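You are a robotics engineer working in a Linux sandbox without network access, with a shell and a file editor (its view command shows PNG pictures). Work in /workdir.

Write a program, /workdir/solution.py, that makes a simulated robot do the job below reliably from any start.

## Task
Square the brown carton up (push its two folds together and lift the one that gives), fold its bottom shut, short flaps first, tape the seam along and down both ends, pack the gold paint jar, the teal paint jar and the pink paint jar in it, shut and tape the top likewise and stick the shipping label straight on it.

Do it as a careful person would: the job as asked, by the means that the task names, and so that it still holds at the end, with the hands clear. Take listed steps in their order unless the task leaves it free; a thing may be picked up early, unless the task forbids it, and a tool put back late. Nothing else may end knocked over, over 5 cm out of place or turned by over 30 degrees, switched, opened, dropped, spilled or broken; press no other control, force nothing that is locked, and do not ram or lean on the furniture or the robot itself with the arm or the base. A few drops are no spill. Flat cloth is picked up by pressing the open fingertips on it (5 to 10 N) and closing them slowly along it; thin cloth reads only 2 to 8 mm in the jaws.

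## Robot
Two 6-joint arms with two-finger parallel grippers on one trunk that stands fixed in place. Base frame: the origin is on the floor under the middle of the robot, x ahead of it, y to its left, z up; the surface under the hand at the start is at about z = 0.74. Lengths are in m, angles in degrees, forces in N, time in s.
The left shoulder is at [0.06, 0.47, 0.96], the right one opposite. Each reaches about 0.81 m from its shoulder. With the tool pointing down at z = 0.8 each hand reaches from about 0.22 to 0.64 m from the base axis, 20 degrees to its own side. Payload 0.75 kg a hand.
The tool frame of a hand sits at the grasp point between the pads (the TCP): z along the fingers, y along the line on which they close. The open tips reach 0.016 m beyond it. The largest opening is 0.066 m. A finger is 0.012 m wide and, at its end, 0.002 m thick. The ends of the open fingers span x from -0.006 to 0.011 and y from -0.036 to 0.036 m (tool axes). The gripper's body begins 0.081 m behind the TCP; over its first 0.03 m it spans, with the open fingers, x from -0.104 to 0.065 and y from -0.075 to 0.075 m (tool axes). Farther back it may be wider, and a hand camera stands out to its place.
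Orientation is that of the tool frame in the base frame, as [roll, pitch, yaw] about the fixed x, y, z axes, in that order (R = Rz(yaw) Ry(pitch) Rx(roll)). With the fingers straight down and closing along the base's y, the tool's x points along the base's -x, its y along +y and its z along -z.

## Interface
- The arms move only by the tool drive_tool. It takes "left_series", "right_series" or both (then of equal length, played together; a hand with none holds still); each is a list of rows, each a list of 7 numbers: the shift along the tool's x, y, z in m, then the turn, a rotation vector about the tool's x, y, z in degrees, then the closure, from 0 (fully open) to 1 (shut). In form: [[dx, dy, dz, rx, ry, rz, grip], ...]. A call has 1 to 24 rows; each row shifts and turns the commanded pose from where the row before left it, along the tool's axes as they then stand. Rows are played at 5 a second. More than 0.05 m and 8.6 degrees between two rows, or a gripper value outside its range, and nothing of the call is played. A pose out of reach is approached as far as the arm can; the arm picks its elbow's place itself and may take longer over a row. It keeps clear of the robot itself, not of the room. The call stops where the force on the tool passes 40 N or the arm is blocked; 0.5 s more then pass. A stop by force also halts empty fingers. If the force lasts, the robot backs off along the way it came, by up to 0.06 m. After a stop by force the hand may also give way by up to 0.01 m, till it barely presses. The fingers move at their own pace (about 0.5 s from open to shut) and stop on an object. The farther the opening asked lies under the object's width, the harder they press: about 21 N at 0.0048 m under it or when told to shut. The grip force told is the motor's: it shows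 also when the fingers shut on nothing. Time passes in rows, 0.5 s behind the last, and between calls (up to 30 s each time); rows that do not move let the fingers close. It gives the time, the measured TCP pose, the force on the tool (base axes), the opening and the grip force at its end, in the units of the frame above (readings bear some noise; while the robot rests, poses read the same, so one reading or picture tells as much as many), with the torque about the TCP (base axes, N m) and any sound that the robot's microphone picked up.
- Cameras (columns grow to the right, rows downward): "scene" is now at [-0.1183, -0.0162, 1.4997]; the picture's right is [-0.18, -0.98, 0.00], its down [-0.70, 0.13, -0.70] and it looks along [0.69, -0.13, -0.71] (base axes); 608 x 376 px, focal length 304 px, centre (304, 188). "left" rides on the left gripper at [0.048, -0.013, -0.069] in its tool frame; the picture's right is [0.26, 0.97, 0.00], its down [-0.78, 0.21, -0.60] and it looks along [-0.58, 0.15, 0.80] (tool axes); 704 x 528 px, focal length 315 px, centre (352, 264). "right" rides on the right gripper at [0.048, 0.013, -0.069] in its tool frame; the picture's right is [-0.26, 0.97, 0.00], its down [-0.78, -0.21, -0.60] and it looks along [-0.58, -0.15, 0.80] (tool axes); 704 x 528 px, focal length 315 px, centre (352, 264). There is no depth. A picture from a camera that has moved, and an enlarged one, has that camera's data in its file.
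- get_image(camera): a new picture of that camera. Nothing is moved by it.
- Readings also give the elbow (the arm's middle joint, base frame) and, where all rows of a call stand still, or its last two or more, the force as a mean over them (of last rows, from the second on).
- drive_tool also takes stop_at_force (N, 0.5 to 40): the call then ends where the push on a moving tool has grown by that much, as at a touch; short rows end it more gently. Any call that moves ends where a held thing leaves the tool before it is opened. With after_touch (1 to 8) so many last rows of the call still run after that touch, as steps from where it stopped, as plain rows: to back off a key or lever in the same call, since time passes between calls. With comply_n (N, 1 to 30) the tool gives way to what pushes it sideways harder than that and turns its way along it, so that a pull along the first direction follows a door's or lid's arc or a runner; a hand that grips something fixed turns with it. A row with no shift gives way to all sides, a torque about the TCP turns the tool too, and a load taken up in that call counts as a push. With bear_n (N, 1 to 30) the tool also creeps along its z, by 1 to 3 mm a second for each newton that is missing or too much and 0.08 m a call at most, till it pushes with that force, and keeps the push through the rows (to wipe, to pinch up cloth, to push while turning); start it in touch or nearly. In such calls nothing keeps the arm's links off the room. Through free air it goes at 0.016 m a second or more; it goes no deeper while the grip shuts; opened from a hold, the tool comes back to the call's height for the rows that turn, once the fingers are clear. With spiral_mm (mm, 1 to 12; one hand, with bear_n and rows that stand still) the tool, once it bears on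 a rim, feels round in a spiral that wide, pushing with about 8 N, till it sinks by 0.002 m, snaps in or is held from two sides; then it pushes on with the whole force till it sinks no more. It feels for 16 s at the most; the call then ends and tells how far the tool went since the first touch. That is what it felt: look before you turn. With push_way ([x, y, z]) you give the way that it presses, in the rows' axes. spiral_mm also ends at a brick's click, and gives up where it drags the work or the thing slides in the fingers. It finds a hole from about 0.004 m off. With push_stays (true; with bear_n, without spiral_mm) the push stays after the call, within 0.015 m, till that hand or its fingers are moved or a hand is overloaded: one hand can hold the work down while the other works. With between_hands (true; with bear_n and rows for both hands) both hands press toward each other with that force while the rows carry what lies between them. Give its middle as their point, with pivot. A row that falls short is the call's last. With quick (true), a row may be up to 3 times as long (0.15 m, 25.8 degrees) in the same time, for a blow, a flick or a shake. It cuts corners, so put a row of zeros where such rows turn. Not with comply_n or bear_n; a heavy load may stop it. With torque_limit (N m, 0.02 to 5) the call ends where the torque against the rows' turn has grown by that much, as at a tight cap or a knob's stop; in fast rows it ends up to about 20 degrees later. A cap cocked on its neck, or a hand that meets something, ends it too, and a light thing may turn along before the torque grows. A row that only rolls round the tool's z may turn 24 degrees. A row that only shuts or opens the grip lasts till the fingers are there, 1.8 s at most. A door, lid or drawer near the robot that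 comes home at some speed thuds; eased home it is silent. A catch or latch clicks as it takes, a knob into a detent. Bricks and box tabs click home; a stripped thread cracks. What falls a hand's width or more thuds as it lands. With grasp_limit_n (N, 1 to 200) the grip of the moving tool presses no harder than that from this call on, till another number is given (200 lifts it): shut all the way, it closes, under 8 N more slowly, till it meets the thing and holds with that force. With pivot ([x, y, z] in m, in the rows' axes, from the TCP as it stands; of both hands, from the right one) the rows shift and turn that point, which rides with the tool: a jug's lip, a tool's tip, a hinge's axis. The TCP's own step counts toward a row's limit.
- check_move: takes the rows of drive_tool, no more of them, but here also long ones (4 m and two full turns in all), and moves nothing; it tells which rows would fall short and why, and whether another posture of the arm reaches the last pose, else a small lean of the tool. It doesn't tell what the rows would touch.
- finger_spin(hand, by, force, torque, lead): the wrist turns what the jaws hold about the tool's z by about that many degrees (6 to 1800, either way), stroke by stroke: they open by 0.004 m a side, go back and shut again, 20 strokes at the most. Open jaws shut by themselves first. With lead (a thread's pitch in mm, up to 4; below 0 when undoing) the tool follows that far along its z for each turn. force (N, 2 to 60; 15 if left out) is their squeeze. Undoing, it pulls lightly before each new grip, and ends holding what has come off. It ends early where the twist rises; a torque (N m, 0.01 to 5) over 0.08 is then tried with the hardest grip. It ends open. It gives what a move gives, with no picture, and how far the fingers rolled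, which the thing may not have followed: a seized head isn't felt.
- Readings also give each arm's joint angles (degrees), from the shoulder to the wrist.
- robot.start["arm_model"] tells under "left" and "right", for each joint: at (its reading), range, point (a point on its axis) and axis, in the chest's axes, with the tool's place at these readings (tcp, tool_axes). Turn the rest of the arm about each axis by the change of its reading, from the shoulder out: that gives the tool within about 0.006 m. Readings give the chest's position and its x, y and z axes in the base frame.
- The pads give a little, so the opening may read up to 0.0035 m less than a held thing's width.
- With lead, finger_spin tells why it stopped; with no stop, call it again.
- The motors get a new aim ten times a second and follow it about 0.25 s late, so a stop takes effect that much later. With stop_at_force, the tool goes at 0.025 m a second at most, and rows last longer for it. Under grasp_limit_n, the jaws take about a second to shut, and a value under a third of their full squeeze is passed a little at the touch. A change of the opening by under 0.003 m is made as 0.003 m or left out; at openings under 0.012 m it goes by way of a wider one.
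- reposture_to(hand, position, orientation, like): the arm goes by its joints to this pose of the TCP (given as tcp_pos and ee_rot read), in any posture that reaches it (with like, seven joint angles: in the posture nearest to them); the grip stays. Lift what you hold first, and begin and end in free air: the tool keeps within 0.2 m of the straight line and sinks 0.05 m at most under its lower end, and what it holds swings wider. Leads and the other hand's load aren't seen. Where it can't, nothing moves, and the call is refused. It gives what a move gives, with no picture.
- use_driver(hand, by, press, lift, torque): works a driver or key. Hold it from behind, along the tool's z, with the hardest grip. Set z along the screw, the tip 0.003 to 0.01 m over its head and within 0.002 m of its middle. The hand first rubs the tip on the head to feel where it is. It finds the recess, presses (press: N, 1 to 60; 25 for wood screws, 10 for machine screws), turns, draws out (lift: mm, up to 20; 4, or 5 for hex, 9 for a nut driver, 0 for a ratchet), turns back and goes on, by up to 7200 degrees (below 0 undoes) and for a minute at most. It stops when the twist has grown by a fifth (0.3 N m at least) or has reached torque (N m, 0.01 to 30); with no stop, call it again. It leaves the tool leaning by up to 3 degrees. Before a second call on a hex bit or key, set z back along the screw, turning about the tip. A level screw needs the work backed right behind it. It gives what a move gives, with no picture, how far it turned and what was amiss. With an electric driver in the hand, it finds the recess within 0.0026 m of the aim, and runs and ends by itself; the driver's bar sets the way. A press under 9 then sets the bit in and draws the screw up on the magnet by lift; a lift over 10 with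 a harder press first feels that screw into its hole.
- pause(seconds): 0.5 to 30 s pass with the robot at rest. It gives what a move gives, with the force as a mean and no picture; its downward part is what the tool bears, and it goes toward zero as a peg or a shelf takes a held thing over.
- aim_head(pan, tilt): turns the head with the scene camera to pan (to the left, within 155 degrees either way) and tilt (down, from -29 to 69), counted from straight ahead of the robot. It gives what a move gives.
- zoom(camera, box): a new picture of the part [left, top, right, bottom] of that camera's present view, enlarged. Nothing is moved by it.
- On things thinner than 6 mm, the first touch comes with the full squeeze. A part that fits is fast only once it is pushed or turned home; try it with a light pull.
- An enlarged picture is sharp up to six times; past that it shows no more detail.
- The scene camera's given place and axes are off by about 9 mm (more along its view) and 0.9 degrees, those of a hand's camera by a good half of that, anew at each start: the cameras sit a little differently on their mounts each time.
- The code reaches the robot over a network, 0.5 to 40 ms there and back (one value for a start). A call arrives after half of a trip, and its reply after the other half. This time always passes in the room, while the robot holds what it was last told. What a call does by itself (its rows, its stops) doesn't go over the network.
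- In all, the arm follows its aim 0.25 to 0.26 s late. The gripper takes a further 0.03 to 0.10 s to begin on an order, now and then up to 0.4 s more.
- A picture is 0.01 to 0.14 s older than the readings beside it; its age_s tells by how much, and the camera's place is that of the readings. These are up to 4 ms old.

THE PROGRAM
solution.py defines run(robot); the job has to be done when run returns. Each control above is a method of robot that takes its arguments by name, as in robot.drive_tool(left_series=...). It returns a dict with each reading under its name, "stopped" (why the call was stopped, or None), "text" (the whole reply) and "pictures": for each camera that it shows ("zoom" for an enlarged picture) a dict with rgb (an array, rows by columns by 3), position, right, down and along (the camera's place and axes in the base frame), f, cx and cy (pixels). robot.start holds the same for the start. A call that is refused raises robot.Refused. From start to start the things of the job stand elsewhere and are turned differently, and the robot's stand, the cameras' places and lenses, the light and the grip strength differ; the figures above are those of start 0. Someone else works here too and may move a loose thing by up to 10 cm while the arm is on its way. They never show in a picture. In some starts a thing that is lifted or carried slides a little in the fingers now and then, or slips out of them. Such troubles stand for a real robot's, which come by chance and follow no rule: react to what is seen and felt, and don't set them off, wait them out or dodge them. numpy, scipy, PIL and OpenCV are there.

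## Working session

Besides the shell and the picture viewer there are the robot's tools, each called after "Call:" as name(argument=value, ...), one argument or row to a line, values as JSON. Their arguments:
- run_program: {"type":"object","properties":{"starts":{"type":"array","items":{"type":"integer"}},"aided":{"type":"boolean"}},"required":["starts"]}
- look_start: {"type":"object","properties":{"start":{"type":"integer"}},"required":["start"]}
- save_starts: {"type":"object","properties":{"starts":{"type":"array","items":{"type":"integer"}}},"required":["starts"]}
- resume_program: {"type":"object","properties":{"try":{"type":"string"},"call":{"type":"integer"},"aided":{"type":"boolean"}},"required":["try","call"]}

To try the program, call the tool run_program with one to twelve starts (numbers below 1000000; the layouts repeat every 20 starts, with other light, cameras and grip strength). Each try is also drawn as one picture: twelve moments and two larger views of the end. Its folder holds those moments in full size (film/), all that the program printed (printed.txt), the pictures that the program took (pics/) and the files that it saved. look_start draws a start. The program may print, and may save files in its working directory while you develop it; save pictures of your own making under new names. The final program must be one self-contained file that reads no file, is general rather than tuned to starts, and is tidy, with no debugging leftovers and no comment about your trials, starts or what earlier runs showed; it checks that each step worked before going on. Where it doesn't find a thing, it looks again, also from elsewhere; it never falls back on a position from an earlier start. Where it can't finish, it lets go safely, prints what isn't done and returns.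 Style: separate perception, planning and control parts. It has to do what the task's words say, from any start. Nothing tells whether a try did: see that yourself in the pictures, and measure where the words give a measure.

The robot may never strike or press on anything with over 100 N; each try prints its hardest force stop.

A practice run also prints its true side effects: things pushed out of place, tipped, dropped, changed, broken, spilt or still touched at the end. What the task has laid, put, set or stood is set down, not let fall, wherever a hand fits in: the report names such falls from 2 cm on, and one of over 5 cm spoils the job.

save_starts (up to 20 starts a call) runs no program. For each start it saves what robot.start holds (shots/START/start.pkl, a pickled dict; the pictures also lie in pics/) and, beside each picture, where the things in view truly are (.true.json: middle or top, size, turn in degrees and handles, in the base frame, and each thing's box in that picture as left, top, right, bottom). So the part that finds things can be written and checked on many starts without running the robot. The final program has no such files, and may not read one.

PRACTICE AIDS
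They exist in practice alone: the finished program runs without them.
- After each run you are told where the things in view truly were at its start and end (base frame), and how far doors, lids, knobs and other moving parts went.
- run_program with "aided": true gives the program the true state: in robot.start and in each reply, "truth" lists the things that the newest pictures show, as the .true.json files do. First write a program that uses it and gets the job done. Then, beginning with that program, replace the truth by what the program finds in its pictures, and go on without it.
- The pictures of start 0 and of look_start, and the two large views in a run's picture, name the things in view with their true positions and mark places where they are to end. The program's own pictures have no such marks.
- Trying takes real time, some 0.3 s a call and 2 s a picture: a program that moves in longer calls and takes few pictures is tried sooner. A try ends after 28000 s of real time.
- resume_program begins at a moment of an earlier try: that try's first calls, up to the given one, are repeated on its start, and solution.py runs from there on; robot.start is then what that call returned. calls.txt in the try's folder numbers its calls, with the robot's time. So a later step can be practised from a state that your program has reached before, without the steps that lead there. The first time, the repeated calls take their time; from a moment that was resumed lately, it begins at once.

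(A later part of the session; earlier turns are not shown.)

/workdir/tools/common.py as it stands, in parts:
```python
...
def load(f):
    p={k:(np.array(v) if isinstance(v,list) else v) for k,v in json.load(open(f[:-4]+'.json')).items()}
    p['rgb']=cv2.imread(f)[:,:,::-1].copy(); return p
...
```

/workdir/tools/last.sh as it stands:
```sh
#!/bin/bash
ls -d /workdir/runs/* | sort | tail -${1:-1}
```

View /workdir/v/a.png

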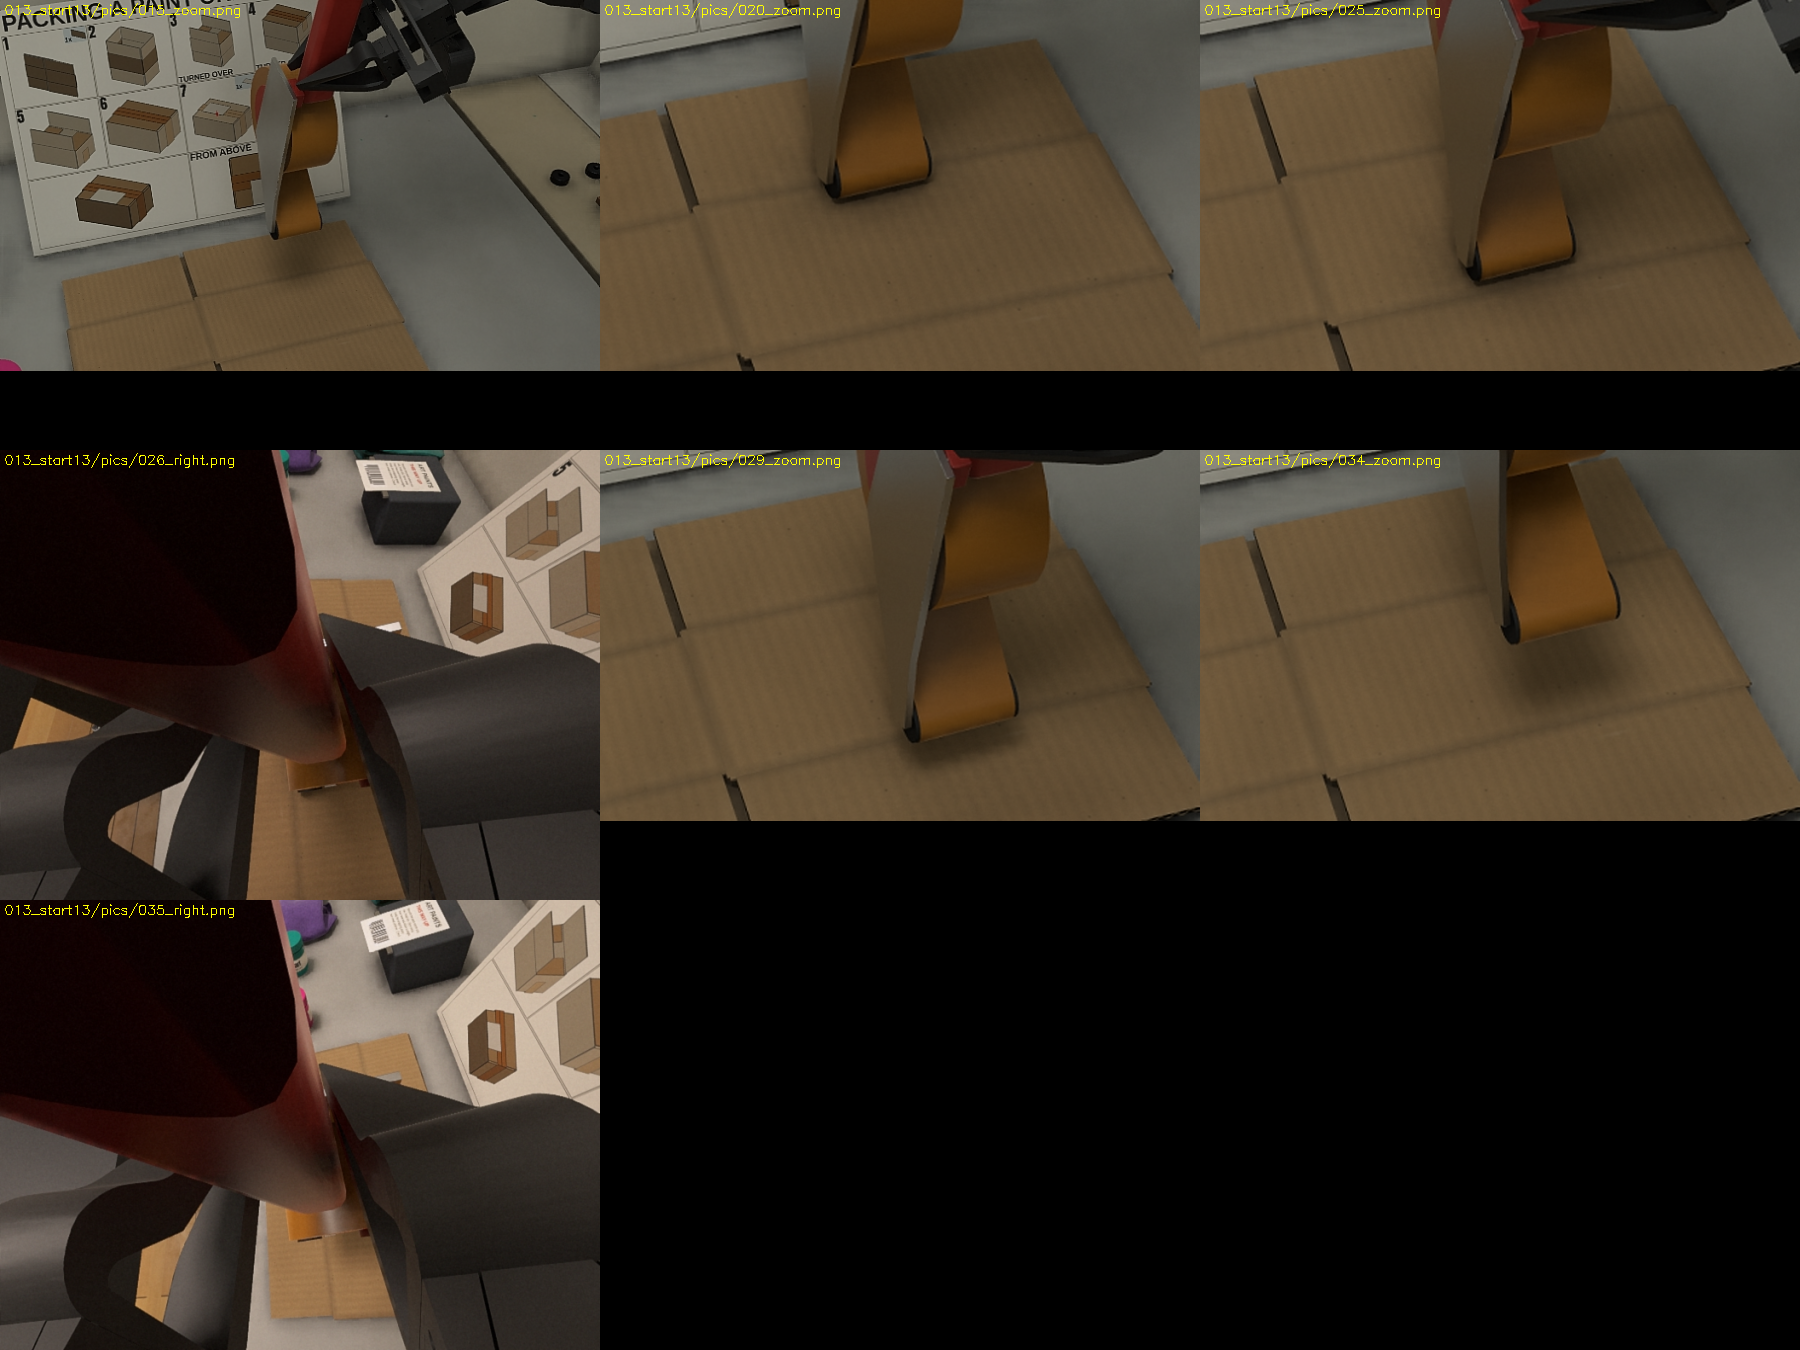

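```bash
cd /workdir && ls && cat dev/lib.py && cat dev/x.py
```

```text
dev
pics
runs
shots
solution.py
start0
tools
v
import numpy as np, json, time
import cv2
from scipy.spatial.transform import Rotation as Rot
np.set_printoptions(precision=4,suppress=True,linewidth=200)
_LOG=open('log.txt','w')
def log(*a): print(*a,file=_LOG,flush=True)
sn=lambda d:np.sin(np.radians(d)); cs=lambda d:np.cos(np.radians(d))
A=lambda *a: np.array(a,float)
def unit(v): v=np.asarray(v,float); return v/np.linalg.norm(v)
def rot(axis,deg): return Rot.from_rotvec(unit(axis)*np.radians(deg)).as_matrix()
def Rz(d): return rot((0,0,1),d)
def Ry(d): return rot((0,1,0),d)
def Rx(d): return rot((1,0,0),d)
def rotvec(R): return np.degrees(Rot.from_matrix(R).as_rotvec())
def frame(z,y=None,x=None):
    z=unit(z)
    if y is not None:
        y=np.asarray(y,float); y=unit(y-z*(y@z)); x=np.cross(y,z)
    else:
        x=np.asarray(x,float); x=unit(x-z*(x@z)); y=np.cross(z,x)
    return np.column_stack([x,y,z])
DOWN=frame((0,0,-1),(0,1,0))
SH={'left':A(.06,.47,.96),'right':A(.06,-.47,.96)}
L1,L2,L3,OFF=0.3059,0.3,0.1997,11.31
LIM=np.array([[-175,175],[-104,70],[2,178],[-175,175],[-105,126],[-175,175]],float)
def fk(h,q):
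    s=-1 if h=='left' else 1
    q1,q2,q4,q5,q6,q7=q
    B=Rz(s*q1); e=SH[h]+B@Ry(q2+OFF)@A(0,0,L1)
    F=B@Ry(q2+q4-90); w=e+F@A(L2,0,0)
    T=F@Rx(s*q5)@Ry(q6)@Rx(s*q7)
    R=T@Ry(90)
    return w+R[:,2]*L3,R,e,w
def ik(h,p,R,flip=False):
    s=-1 if h=='left' else 1
    w=p-R[:,2]*L3-SH[h]; yaw=np.degrees(np.arctan2(w[1],w[0])); r=np.hypot(w[0],w[1]); d=np.hypot(r,w[2])
    if d>L1+L2-1e-4: return None
    a=np.degrees(np.arccos(np.clip((L1*L1+d*d-L2*L2)/(2*L1*d),-1,1))); up=np.degrees(np.arctan2(r,w[2]))-a
    er,ez=L1*np.sin(np.radians(up)),L1*np.cos(np.radians(up)); pitch=np.degrees(np.arctan2(ez-w[2],r-er))
    q2=up-OFF; q4=pitch+90-q2
    M=(Rz(yaw)@Ry(pitch)).T@R@Ry(-90)
    b=np.degrees(np.arccos(np.clip(M[0,0],-1,1))); a5=np.degrees(np.arctan2(M[1,0],-M[2,0])); a7=np.degrees(np.arctan2(M[0,1],M[0,2]))
    if flip: b=-b; a5=(a5+360)%360-180; a7=(a7+360)%360-180
    return A(s*yaw,q2,q4,s*a5,b,s*a7)
def margin(q): return -99 if q is None else min((q-LIM[:,0]).min(),(LIM[:,1]-q).min())
def proj(p,X):
    d=np.asarray(X,float)-p['position']; z=d@p['along']
    return np.stack([p['cx']+p['f']*(d@p['right'])/z, p['cy']+p['f']*(d@p['down'])/z],-1)
def ray(p,u,v): return unit(p['along']+p['right']*(u-p['cx'])/p['f']+p['down']*(v-p['cy'])/p['f'])
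class Bot:
    def __init__(s,robot,state=None):
        s.robot=robot; s.r=robot.start; s.cmd={}; s.grip={}; s.T={}; s.n=0
        for h in SH:
            s.cmd[h]=s.pose(h); s.grip[h]=0.0 if s.r[h+'_width']>0.06 else 1.0
        s.upd(s.r)
    def upd(s,r):
        for t in r.get('truth') or []: s.T[t['name']]=t
        s.fresh={t['name']:t for t in r.get('truth') or []}
    def call(s,name,**kw):
        r=getattr(s.robot,name)(**kw); s.n+=1; s.upd(r)
        if 'left_tcp_pos' in r: s.r=r
        return r
    def pose(s,h): return np.array(s.r[h+'_tcp_pos']),Rot.from_euler('xyz',s.r[h+'_ee_rot'],degrees=True).as_matrix()
    def q(s,h): return np.array(s.r[h+'_joint angles'])[[0,1,3,4,5,6]]
    def log(s,tag,hands):
        for h in hands:
            p,R=s.pose(h); cp,cR=s.cmd[h]
            log(f"#{s.n} t={s.r['time_s']} {tag} {h[0]} p={p} e={np.round((p-cp)*1000,1)} r={np.round(rotvec(R@cR.T),1)} F={s.r[h+'_ft_force']} w={s.r[h+'_width']} g={s.r[h+'_gripper_force']}")
        extra=[l for l in s.r['text'].split('\n') if not l.startswith(('stop','time_s','left','right','chest','head pan'))]
        if s.r['stopped'] or extra: log('   !!',s.r['stopped'],extra)
    def move(s,left=None,right=None,step=0.04,ang=8.0,tag='',**kw):
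        """left/right: lists of (p,R,grip) way points, played together"""
        W={h:w if isinstance(w,list) else [w] for h,w in (('left',left),('right',right)) if w is not None}
        cur={h:(s.cmd[h][0],s.cmd[h][1],s.grip[h]) for h in W}; rows={h:[] for h in W}; poses={h:[] for h in W}
        for i in range(max(len(w) for w in W.values())):
            goal={}
            for h in W:
                w=W[h][min(i,len(W[h])-1)]
                goal[h]=(cur[h][0] if w[0] is None else np.asarray(w[0],float),cur[h][1] if w[1] is None else w[1],cur[h][2] if len(w)<3 or w[2] is None else w[2])
            n=max(max(1,int(np.ceil(np.linalg.norm(goal[h][0]-cur[h][0])/step-1e-6)),int(np.ceil(np.linalg.norm(rotvec(cur[h][1].T@goal[h][1]))/ang-1e-6))) for h in W)
            for h in W:
                p0,R0,g0=cur[h]; p1,R1,g1=goal[h]; rv=rotvec(R0.T@R1)/n; dR=Rot.from_rotvec(np.radians(rv)).as_matrix(); R=R0
                for k in range(n):
                    rows[h].append([float(x) for x in (*(R.T@(p1-p0)/n),*rv,g1)]); R=R@dR; poses[h].append((p0+(p1-p0)*(k+1)/n,R,g1))
                cur[h]=goal[h]
        N=len(next(iter(rows.values())))
        for a in range(0,N,24):
            r=s.call('drive_tool',**{h+'_series':rows[h][a:a+24] for h in W},**kw)
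            for h in W:
                p,R,g=poses[h][min(a+24,N)-1]; s.cmd[h]=(p,R); s.grip[h]=g
            s.log(tag,W)
            if r['stopped']:
                for h in W: s.cmd[h]=s.pose(h)
                return False
        return True
    def repose(s,h,p,R,like=None,tag='repose'):
        kw={} if like is None else {'like':[float(x) for x in np.insert(like,2,0)]}
        r=s.call('reposture_to',hand=h,position=[float(x) for x in p],orientation=[float(x) for x in Rot.from_matrix(R).as_euler('xyz',degrees=True)],**kw)
        s.cmd[h]=(np.asarray(p,float),R); s.log(tag,[h])
    def pic(s,cam): return s.call('get_image',camera=cam)['pictures'][cam]
    def zoom(s,X,half,cam='scene'):
        p=s.view if cam=='scene' else s.pic(cam)
        u,v=proj(p,X); w=half*p['f']/((np.asarray(X)-p['position'])@p['along']); H,Wd=p['rgb'].shape[:2]; hh=w*H/Wd
        u=np.clip(u,w,Wd-w); v=np.clip(v,hh,H-hh)
        return s.call('zoom',camera=cam,box=[int(u-w),int(v-hh),int(u+w),int(v+hh)])['pictures']['zoom']
    def aim(s,pan,tilt):
        r=s.call('aim_head',pan=pan,tilt=tilt); s.view=r['pictures']['scene'] if 'scene' in r['pictures'] else s.pic('scene'); return s.view
    def carton(s,tag=''):
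        o=[]
        for n,t in s.fresh.items():
            if n=='brown carton': o.append(f"C{t['centre']} yaw{t['yaw']} tilt{t['tilt']}")
            elif n=='brown carton inside': o.append(f"in{t['top']}")
            elif n.startswith('brown carton'): o.append(''.join(w[0] for w in n.split()[2:])+f"={t['now']:.0f}")
        log('   TRUTH',tag,' '.join(o))
def settle(b,goals,n=2,tol=0.0015,tag='settle'):
    """shift the command till the read pose is at the goal"""
    for i in range(n):
        W={}
        for h,(p,R) in goals.items():
            mp,mR=b.pose(h)
            if np.linalg.norm(mp-p)>tol: W[h]=(b.cmd[h][0]+(p-mp),R@mR.T@b.cmd[h][1],None)
        if not W: return
        b.move(**W,tag=tag)
def run(robot):
    b=Bot(robot)
    b.move(left=(A(.3,.35,1.1),DOWN,0),right=(A(.3,-.33,1.1),DOWN,0))
    b.aim(-35,45)
    pitch=30
    g=b.T['red tape gun']
    c=np.array(g['centre']); Y=Rz(g['yaw'])
    RG=frame((sn(pitch),0,-cs(pitch)),y=(0,1,0)); pG=A(-0.06-.1415,-0.019+.0505,-0.008)
    R=Y@RG; p=c+Y@A(-0.06,-0.019,-0.008)
    b.move(right=[(p+A(0,0,.15),R,0),(p+A(0,0,.06),R,0)]); settle(b,{'right':(p+A(0,0,.06),R)},1)
    b.move(right=(b.cmd['right'][0]-A(0,0,.06),R,0),step=0.02)
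    b.move(right=[(None,None,1)]*3)
    b.move(right=(p+A(0,0,.3),R,1),step=0.02); log(list(b.fresh))
    G0=np.column_stack([(0,0,-1),(1,0,0),(0,-1,0)])
    def tool(roller,lean):  # lean>0: handle toward the robot
        G=Ry(-lean)@G0
        return (np.asarray(roller)+G@pG,G@RG,1)
    w=tool((.5,-.27,.88),15); log(ik('right',*w[:2]))
    b.move(right=w,step=0.02,ang=4); log(b.q('right'))
    b.aim(-15,40)
    b.zoom((.48,-.27,.95),0.3)
    b.move(right=tool((.53,-.27,.80),15),step=0.02)
    for z in (.775,.765,.755):
        b.move(right=tool((.53,-.27,z),15),step=0.005)
    b.zoom((.5,-.27,.78),0.15); b.carton()
    for x in (.50,.47,.44):
        b.move(right=tool((x,-.27,.755),15),step=0.006); b.carton()
    b.zoom((.48,-.27,.78),0.15); b.pic('right')
    b.move(right=tool((.42,-.27,.8),15),step=0.006); b.carton()
    b.zoom((.48,-.27,.78),0.15)
    for z in (.82,.84,.86):
        b.move(right=tool((.44,-.27,z),0),step=0.006); b.carton()
    b.zoom((.48,-.27,.78),0.15); b.pic('right')
```

```bash
cd /workdir && cat tools/show.sh tools/common.py tools/mont.py; ls runs; ls start0 start0/pics; cat start0/pics/000_scene.true.json 2>/dev/null | head -80
```

```text
#!/bin/bash
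# show.sh [cols] [width] [grep]
cd /workdir; date; d=$(tools/last.sh); cat $d/log.txt | grep -E "${3:-.}" | cut -c1-220; python3 tools/mont.py v/a.png ${1:-3} ${2:-600} $(ls $d/pics/*.png | grep -v '000_\|scene')
import os,sys,json,glob,pickle
_cwd=os.getcwd(); os.chdir('/tmp'); exec(open('/workdir/dev/lib.py').read()); os.chdir(_cwd)
sys.path.insert(0,'/workdir/tools')
from mont import mont
def load(f):
    p={k:(np.array(v) if isinstance(v,list) else v) for k,v in json.load(open(f[:-4]+'.json')).items()}
    p['rgb']=cv2.imread(f)[:,:,::-1].copy(); return p
def rect(p,O,yaw,z,xr,yr,res,grid=0.01):
    xs=np.arange(xr[0],xr[1],res); ys=np.arange(yr[1],yr[0],-res)
    X,Y=np.meshgrid(xs,ys); P=np.stack([X,Y,0*X],-1)@Rz(yaw).T+A(O[0],O[1],z)
    uv=proj(p,P).astype(np.float32)-0.5
    im=cv2.remap(p['rgb'][:,:,::-1].copy(),uv[...,0],uv[...,1],cv2.INTER_CUBIC)
    if grid:
        for gx in np.arange(np.ceil(xr[0]/grid),xr[1]/grid):
            for gy in np.arange(np.ceil(yr[0]/grid),yr[1]/grid):
                c=(int((gx*grid-xr[0])/res),int((yr[1]-gy*grid)/res)); big=gx%5==0 and gy%5==0
                cv2.circle(im,c,2 if big else 1,(0,255,0) if big else (255,255,0),-1)
                if big: cv2.putText(im,f'{gx*grid:.2f},{gy*grid:.2f}',(c[0]+3,c[1]-3),0,0.35,(0,255,0),1)
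    return im
import sys, cv2, numpy as np
def mont(files, out, cols=3, w=608, labels=None):
    ims=[]
    for i,f in enumerate(files):
        im=cv2.imread(f) if isinstance(f,str) else f
        if im is None: continue
        s=w/im.shape[1]
        im=cv2.resize(im,None,fx=s,fy=s,interpolation=cv2.INTER_AREA if s<1 else cv2.INTER_CUBIC)
        lab=labels[i] if labels else ('/'.join(f.split('/')[-3:]) if isinstance(f,str) else str(i))
        cv2.putText(im,lab,(4,14),cv2.FONT_HERSHEY_SIMPLEX,0.45,(0,255,255),1)
        ims.append(im)
    h=max(i.shape[0] for i in ims)
    ims=[np.pad(i,((0,h-i.shape[0]),(0,w-i.shape[1]),(0,0))) for i in ims]
    while len(ims)%cols: ims.append(np.zeros_like(ims[0]))
    cv2.imwrite(out,np.vstack([np.hstack(ims[i:i+cols]) for i in range(0,len(ims),cols)]))
if __name__=='__main__':
    mont(sys.argv[4:],sys.argv[1],int(sys.argv[2]),int(sys.argv[3]))
002_start0
003_start17
004_start11
005_start14
006_start14
007_start14
008_start14
009_start14
010_start14
011_start14
012_start13
013_start13
start0:
pics

start0/pics:
000_left.json
000_left.png
000_right.json
000_right.png
000_scene.json
000_scene.png
```

View /workdir/start0/pics/000_scene.png

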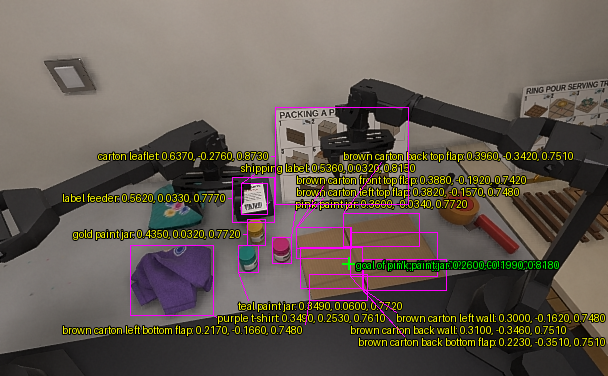

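```bash
cd /workdir && cat runs/013_start13/log.txt | cut -c1-220; ls runs/013_start13/pics; cat runs/013_start13/calls.txt | cut -c1-150; python3 -c "
import json,glob
f=glob.glob('shots/13/pics/*scene*.true.json')+glob.glob('shots/13/*scene*.true.json')
print(f)
for t in json.load(open(f[0])): print(t)
"
```

```text
#1 t=1.8  l p=[0.303  0.349  1.0983] e=[ 3.  -1.  -1.7] r=[-0.   0.4  0.1] F=[8.1, -4.3, 4.3] w=0.0661 g=0.1
#1 t=1.8  r p=[ 0.3023 -0.3266  1.0986] e=[ 2.3  3.4 -1.4] r=[ 0.3 -0.  -0. ] F=[6.8, 4.8, 3.9] w=0.0661 g=0.0
#4 t=5.7  r p=[ 0.4566 -0.5305  0.8241] e=[3.4 4.6 3.1] r=[ 1.1 -0.6  0.4] F=[1.6, -0.5, 2.3] w=0.0661 g=0.0
#5 t=6.7 settle r p=[ 0.4525 -0.5344  0.8195] e=[2.7 5.4 1.6] r=[ 1.4 -0.6 -0. ] F=[-0.7, 0.0, 2.5] w=0.0661 g=0.1
#6 t=7.8  r p=[ 0.4523 -0.5343  0.7584] e=[2.5 5.5 0.5] r=[ 0.5 -0.3  0.2] F=[-3.9, 1.1, 5.7] w=0.0661 g=0.1
#7 t=9.1  r p=[ 0.4527 -0.5338  0.7582] e=[2.9 6.  0.3] r=[ 1.  -0.4  0. ] F=[-1.4, 1.7, 4.4] w=0.0218 g=33.3
#8 t=12.8  r p=[ 0.451  -0.5363  1.0403] e=[ -2.2  -1.2 -20.7] r=[1.7 2.6 0.3] F=[1.9, -0.6, -10.5] w=0.0216 g=32.9
[]
[ 5.1045  8.1815 95.142  63.5987 71.8381 67.2967]
#9 t=18.3  r p=[ 0.4723 -0.3217  1.0793] e=[-1.  -5.1  0.9] r=[-0.1  0.3  0. ] F=[1.0, -0.5, -0.1] w=0.0216 g=33.0
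#10 t=20.1  r p=[ 0.4789 -0.2683  1.0823] e=[ 0.6 -6.3 -0.5] r=[-0.2  0.4  0. ] F=[1.5, -1.9, -0.4] w=0.0216 g=32.9
[ 4.2  8.4 94.9 63.3 72.9 67.2]
#14 t=22.8  r p=[ 0.5063 -0.2656  1.0034] e=[-2.  -3.6  0.6] r=[ 0.1  0.8 -0.1] F=[2.2, -0.1, 0.1] w=0.0216 g=33.1
#15 t=24.3  r p=[ 0.5081 -0.2651  0.979 ] e=[-0.2 -3.1  1.2] r=[ 0.1  0.8 -0.2] F=[2.8, -1.7, 0.6] w=0.0216 g=33.0
#16 t=25.3  r p=[ 0.5077 -0.2648  0.9694] e=[-0.6 -2.8  1.6] r=[ 0.2  0.8 -0.1] F=[1.6, -0.5, 0.1] w=0.0216 g=33.7
#17 t=26.2  r p=[ 0.5094 -0.2642  0.966 ] e=[ 1.1 -2.2  8.2] r=[ 0.8  0.3 -0.3] F=[1.6, -2.2, 4.4] w=0.0216 g=33.0
   TRUTH  C[0.478, -0.125, 0.746] yaw-90.0 tilt2 in[0.436, -0.128, 0.822] bw=178 btf=0 bbf=0 ftf=0 lw=2 ltf=0 fbf=-0 lbf=0
#19 t=27.7  r p=[ 0.4831 -0.2642  0.9643] e=[ 4.8 -2.2  6.5] r=[ 1.5 -0.7 -0.2] F=[9.5, -1.0, 6.4] w=0.0216 g=33.5
   TRUTH  C[0.478, -0.125, 0.746] yaw-90.0 tilt2 in[0.436, -0.128, 0.822] bw=178 btf=0 bbf=0 ftf=0 lw=2 fbf=-0 ltf=0 lbf=0
#20 t=29.2  r p=[ 0.4529 -0.2637  0.9637] e=[ 4.6 -1.7  5.9] r=[ 1.4 -0.7 -0.2] F=[9.9, -0.4, 4.9] w=0.0216 g=33.0
   TRUTH  C[0.478, -0.125, 0.746] yaw-90.0 tilt2 in[0.436, -0.128, 0.822] bw=178 bbf=0 btf=0 fbf=-0 lw=2 lbf=0 ftf=0 ltf=0
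#21 t=30.7  r p=[ 0.4236 -0.2632  0.9637] e=[ 5.3 -1.2  5.9] r=[ 1.3 -0.6 -0.1] F=[9.3, -0.2, 3.6] w=0.0216 g=32.8
   TRUTH  C[0.478, -0.125, 0.746] yaw-90.0 tilt2 in[0.436, -0.128, 0.822] bbf=0 bw=178 btf=0 fbf=-0 lbf=0 lw=2 ftf=0 ltf=0
#24 t=33.1  r p=[ 0.4008 -0.2648  0.9929] e=[ 2.5 -2.8 -9.9] r=[ 0.1  1.9 -0.6] F=[8.9, 1.0, -7.5] w=0.0216 g=32.3
   TRUTH  C[0.478, -0.125, 0.742] yaw-90.0 tilt0 in[0.436, -0.125, 0.818] bbf=0 bw=178 fbf=-0 btf=0 lbf=0 lw=2 ftf=0 ltf=0
#26 t=36.2  r p=[ 0.4683 -0.2645  1.0181] e=[-3.2 -2.5 -3.4] r=[ 0.1  0.4 -0.1] F=[-11.2, 0.8, -5.4] w=0.0216 g=33.4
   TRUTH  C[0.478, -0.125, 0.742] yaw-90.0 tilt0 in[0.436, -0.125, 0.818] bw=178 bbf=0 btf=0 fbf=-0 lw=2 ftf=0 lbf=0 ltf=0
#27 t=37.6  r p=[ 0.4705 -0.2647  1.028 ] e=[ -1.   -2.7 -13.5] r=[ 0.1  1.7 -0.2] F=[-5.1, 0.2, -8.3] w=0.0216 g=32.8
   TRUTH  C[0.478, -0.125, 0.742] yaw-90.0 tilt0 in[0.436, -0.125, 0.818] bw=178 bbf=0 btf=0 fbf=-0 lw=2 ftf=0 lbf=0 ltf=0
#28 t=38.9  r p=[ 0.473  -0.2649  1.0404] e=[  1.5  -2.9 -21.1] r=[ 0.   2.9 -0.3] F=[0.3, 1.2, -10.5] w=0.0216 g=33.0
   TRUTH  C[0.478, -0.125, 0.742] yaw-90.0 tilt0 in[0.436, -0.125, 0.818] bw=178 bbf=0 btf=0 fbf=-0 lw=2 ftf=0 lbf=0 ltf=0
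000_left.json
000_left.png
000_right.json
000_right.png
000_scene.json
000_scene.png
003_scene.json
003_scene.png
014_scene.json
014_scene.png
015_zoom.json
015_zoom.png
020_zoom.json
020_zoom.png
025_zoom.json
025_zoom.png
026_right.json
026_right.png
029_zoom.json
029_zoom.png
034_zoom.json
034_zoom.png
035_right.json
035_right.png
1 1.8 s drive_tool
2 3.0 s aim_head
3 3.0 s get_image
4 5.7 s drive_tool
5 6.7 s drive_tool
6 7.8 s drive_tool
7 9.1 s drive_tool
8 12.8 s drive_tool
9 18.3 s drive_tool
10 20.1 s drive_tool
11 21.3 s aim_head
12 21.3 s get_image
13 21.3 s zoom
14 22.8 s drive_tool
15 24.3 s drive_tool
16 25.3 s drive_tool
17 26.2 s drive_tool
18 26.2 s zoom
19 27.7 s drive_tool
20 29.2 s drive_tool
21 30.7 s drive_tool
22 30.8 s zoom
23 30.8 s get_image
24 33.1 s drive_tool
25 33.1 s zoom
26 36.2 s drive_tool
27 37.6 s drive_tool
28 38.9 s drive_tool
29 38.9 s zoom
30 38.9 s get_image
['shots/13/pics/000_scene.true.json']
time_s
things
```

```bash
cd /workdir && python3 tools/mont.py v/a.png 2 800 runs/013_start13/pics/015_zoom.png runs/013_start13/pics/020_zoom.png runs/013_start13/pics/025_zoom.png runs/013_start13/pics/026_right.png runs/013_start13/pics/029_zoom.png runs/013_start13/pics/034_zoom.png; python3 -c "
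import json,glob
f=glob.glob('shots/13/pics/*scene*.true.json')
for t in json.load(open(f[0]))['things']: print(t)
"; ls v
```

```text
{'name': 'brown carton', 'centre': [0.478, -0.125, 0.742], 'size': [0.22, 0.096, 0.004], 'yaw': -90.0, 'tilt': 0, 'foot_top_z': [0.74, 0.743]}
{'name': 'gold paint jar', 'centre': [0.353, 0.177, 0.772], 'size': [0.048, 0.048, 0.064], 'yaw': 94.0, 'tilt': 0, 'foot_top_z': [0.74, 0.804], 'box': [208, 219, 226, 239]}
{'name': 'brown carton inside', 'top': [0.436, -0.125, 0.818], 'size': [0.208, 0.138], 'yaw': -90.0}
{'name': 'teal paint jar', 'centre': [0.439, 0.2, 0.772], 'size': [0.048, 0.048, 0.064], 'yaw': -26.0, 'tilt': 0, 'foot_top_z': [0.74, 0.804], 'box': [201, 201, 219, 221]}
{'name': 'pink paint jar', 'centre': [0.432, 0.059, 0.772], 'size': [0.048, 0.048, 0.064], 'yaw': 178.0, 'tilt': 0, 'foot_top_z': [0.74, 0.804], 'box': [241, 195, 256, 214]}
{'name': 'shipping label', 'centre': [0.62, 0.13, 0.815], 'size': [0.076, 0.114, 0.0], 'yaw': -90.0, 'tilt': 0, 'foot_top_z': [0.814, 0.816], 'box': [215, 156, 235, 178]}
{'name': 'brown carton left bottom flap', 'centre': [0.396, -0.09, 0.748], 'handles': [[0.366, -0.114, 0.749]], 'moves': 'turns', 'axis': [0.0, -1.0, 0.03], 'pivot': [0.434, -0.09, 0.748], 'now': 0.0, 'shut_open': [90.0, 0.0], 'box': [269, 196, 309, 220]}
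{'name': 'brown carton front bottom flap', 'centre': [0.392, -0.125, 0.742], 'handles': [[0.362, -0.089, 0.742]], 'moves': 'turns', 'axis': [0.0, 1.0, 0.0], 'pivot': [0.43, -0.125, 0.742], 'now': 0.0, 'shut_open': [90.0, 0.0], 'box': [272, 198, 327, 222]}
{'name': 'brown carton left wall', 'centre': [0.478, -0.09, 0.748], 'moves': 'turns', 'axis': [-1.0, 0.0, 0.0], 'pivot': [0.478, -0.165, 0.749], 'now': 2.0, 'shut_open': [90.0, 0.0], 'box': [265, 180, 305, 205]}
{'name': 'brown carton back bottom flap', 'centre': [0.392, -0.275, 0.751], 'handles': [[0.362, -0.311, 0.751]], 'moves': 'turns', 'axis': [0.0, -1.0, 0.0], 'pivot': [0.43, -0.275, 0.751], 'now': 0.0, 'shut_open': [90.0, 0.0], 'box': [306, 187, 362, 212]}
{'name': 'brown carton back wall', 'centre': [0.478, -0.275, 0.751], 'moves': 'turns', 'axis': [-1.0, 0.0, 0.0], 'pivot': [0.478, -0.385, 0.749], 'now': 178.0, 'shut_open': [90.0, 0.0], 'box': [300, 171, 356, 197]}
{'name': 'brown carton left top flap', 'centre': [0.56, -0.09, 0.748], 'handles': [[0.59, -0.09, 0.748]], 'moves': 'turns', 'axis': [0.0, 1.0, -0.03], 'pivot': [0.522, -0.09, 0.748], 'now': 0.0, 'shut_open': [90.0, 0.0], 'box': [263, 169, 299, 188]}
{'name': 'brown carton front top flap', 'centre': [0.564, -0.125, 0.742], 'handles': [[0.594, -0.125, 0.742]], 'moves': 'turns', 'axis': [0.0, -1.0, 0.0], 'pivot': [0.526, -0.125, 0.742], 'now': 0.0, 'shut_open': [90.0, 0.0]}
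{'name': 'purple t-shirt', 'centre': [0.449, 0.353, 0.761], 'corners': [[0.376, 0.434, 0.749], [0.346, 0.299, 0.75], [0.51, 0.265, 0.755], [0.497, 0.461, 0.755]], 'top_z': 0.798, 'own_corners': [[0.406, 0.345, 0.745], [0.392, 0.372, 0.742], [0.435, 0.308, 0.741], [0.392, 0.426, 0.741]], 'lies_open': 0.27, 'neck': [0.488, 0.342, 0.746], 'box': [135, 200, 197, 248]}
{'name': 'brown carton back top flap', 'centre': [0.564, -0.275, 0.751], 'handles': [[0.594, -0.275, 0.751]], 'moves': 'turns', 'axis': [0.0, 1.0, 0.0], 'pivot': [0.526, -0.275, 0.751], 'now': 0.0, 'shut_open': [90.0, 0.0], 'box': [296, 159, 347, 180]}
{'name': 'label feeder', 'centre': [0.646, 0.13, 0.777], 'size': [0.12, 0.118, 0.075], 'yaw': -90.0, 'tilt': 0, 'foot_top_z': [0.74, 0.815], 'box': [214, 152, 243, 185]}
a.png
b.png
```

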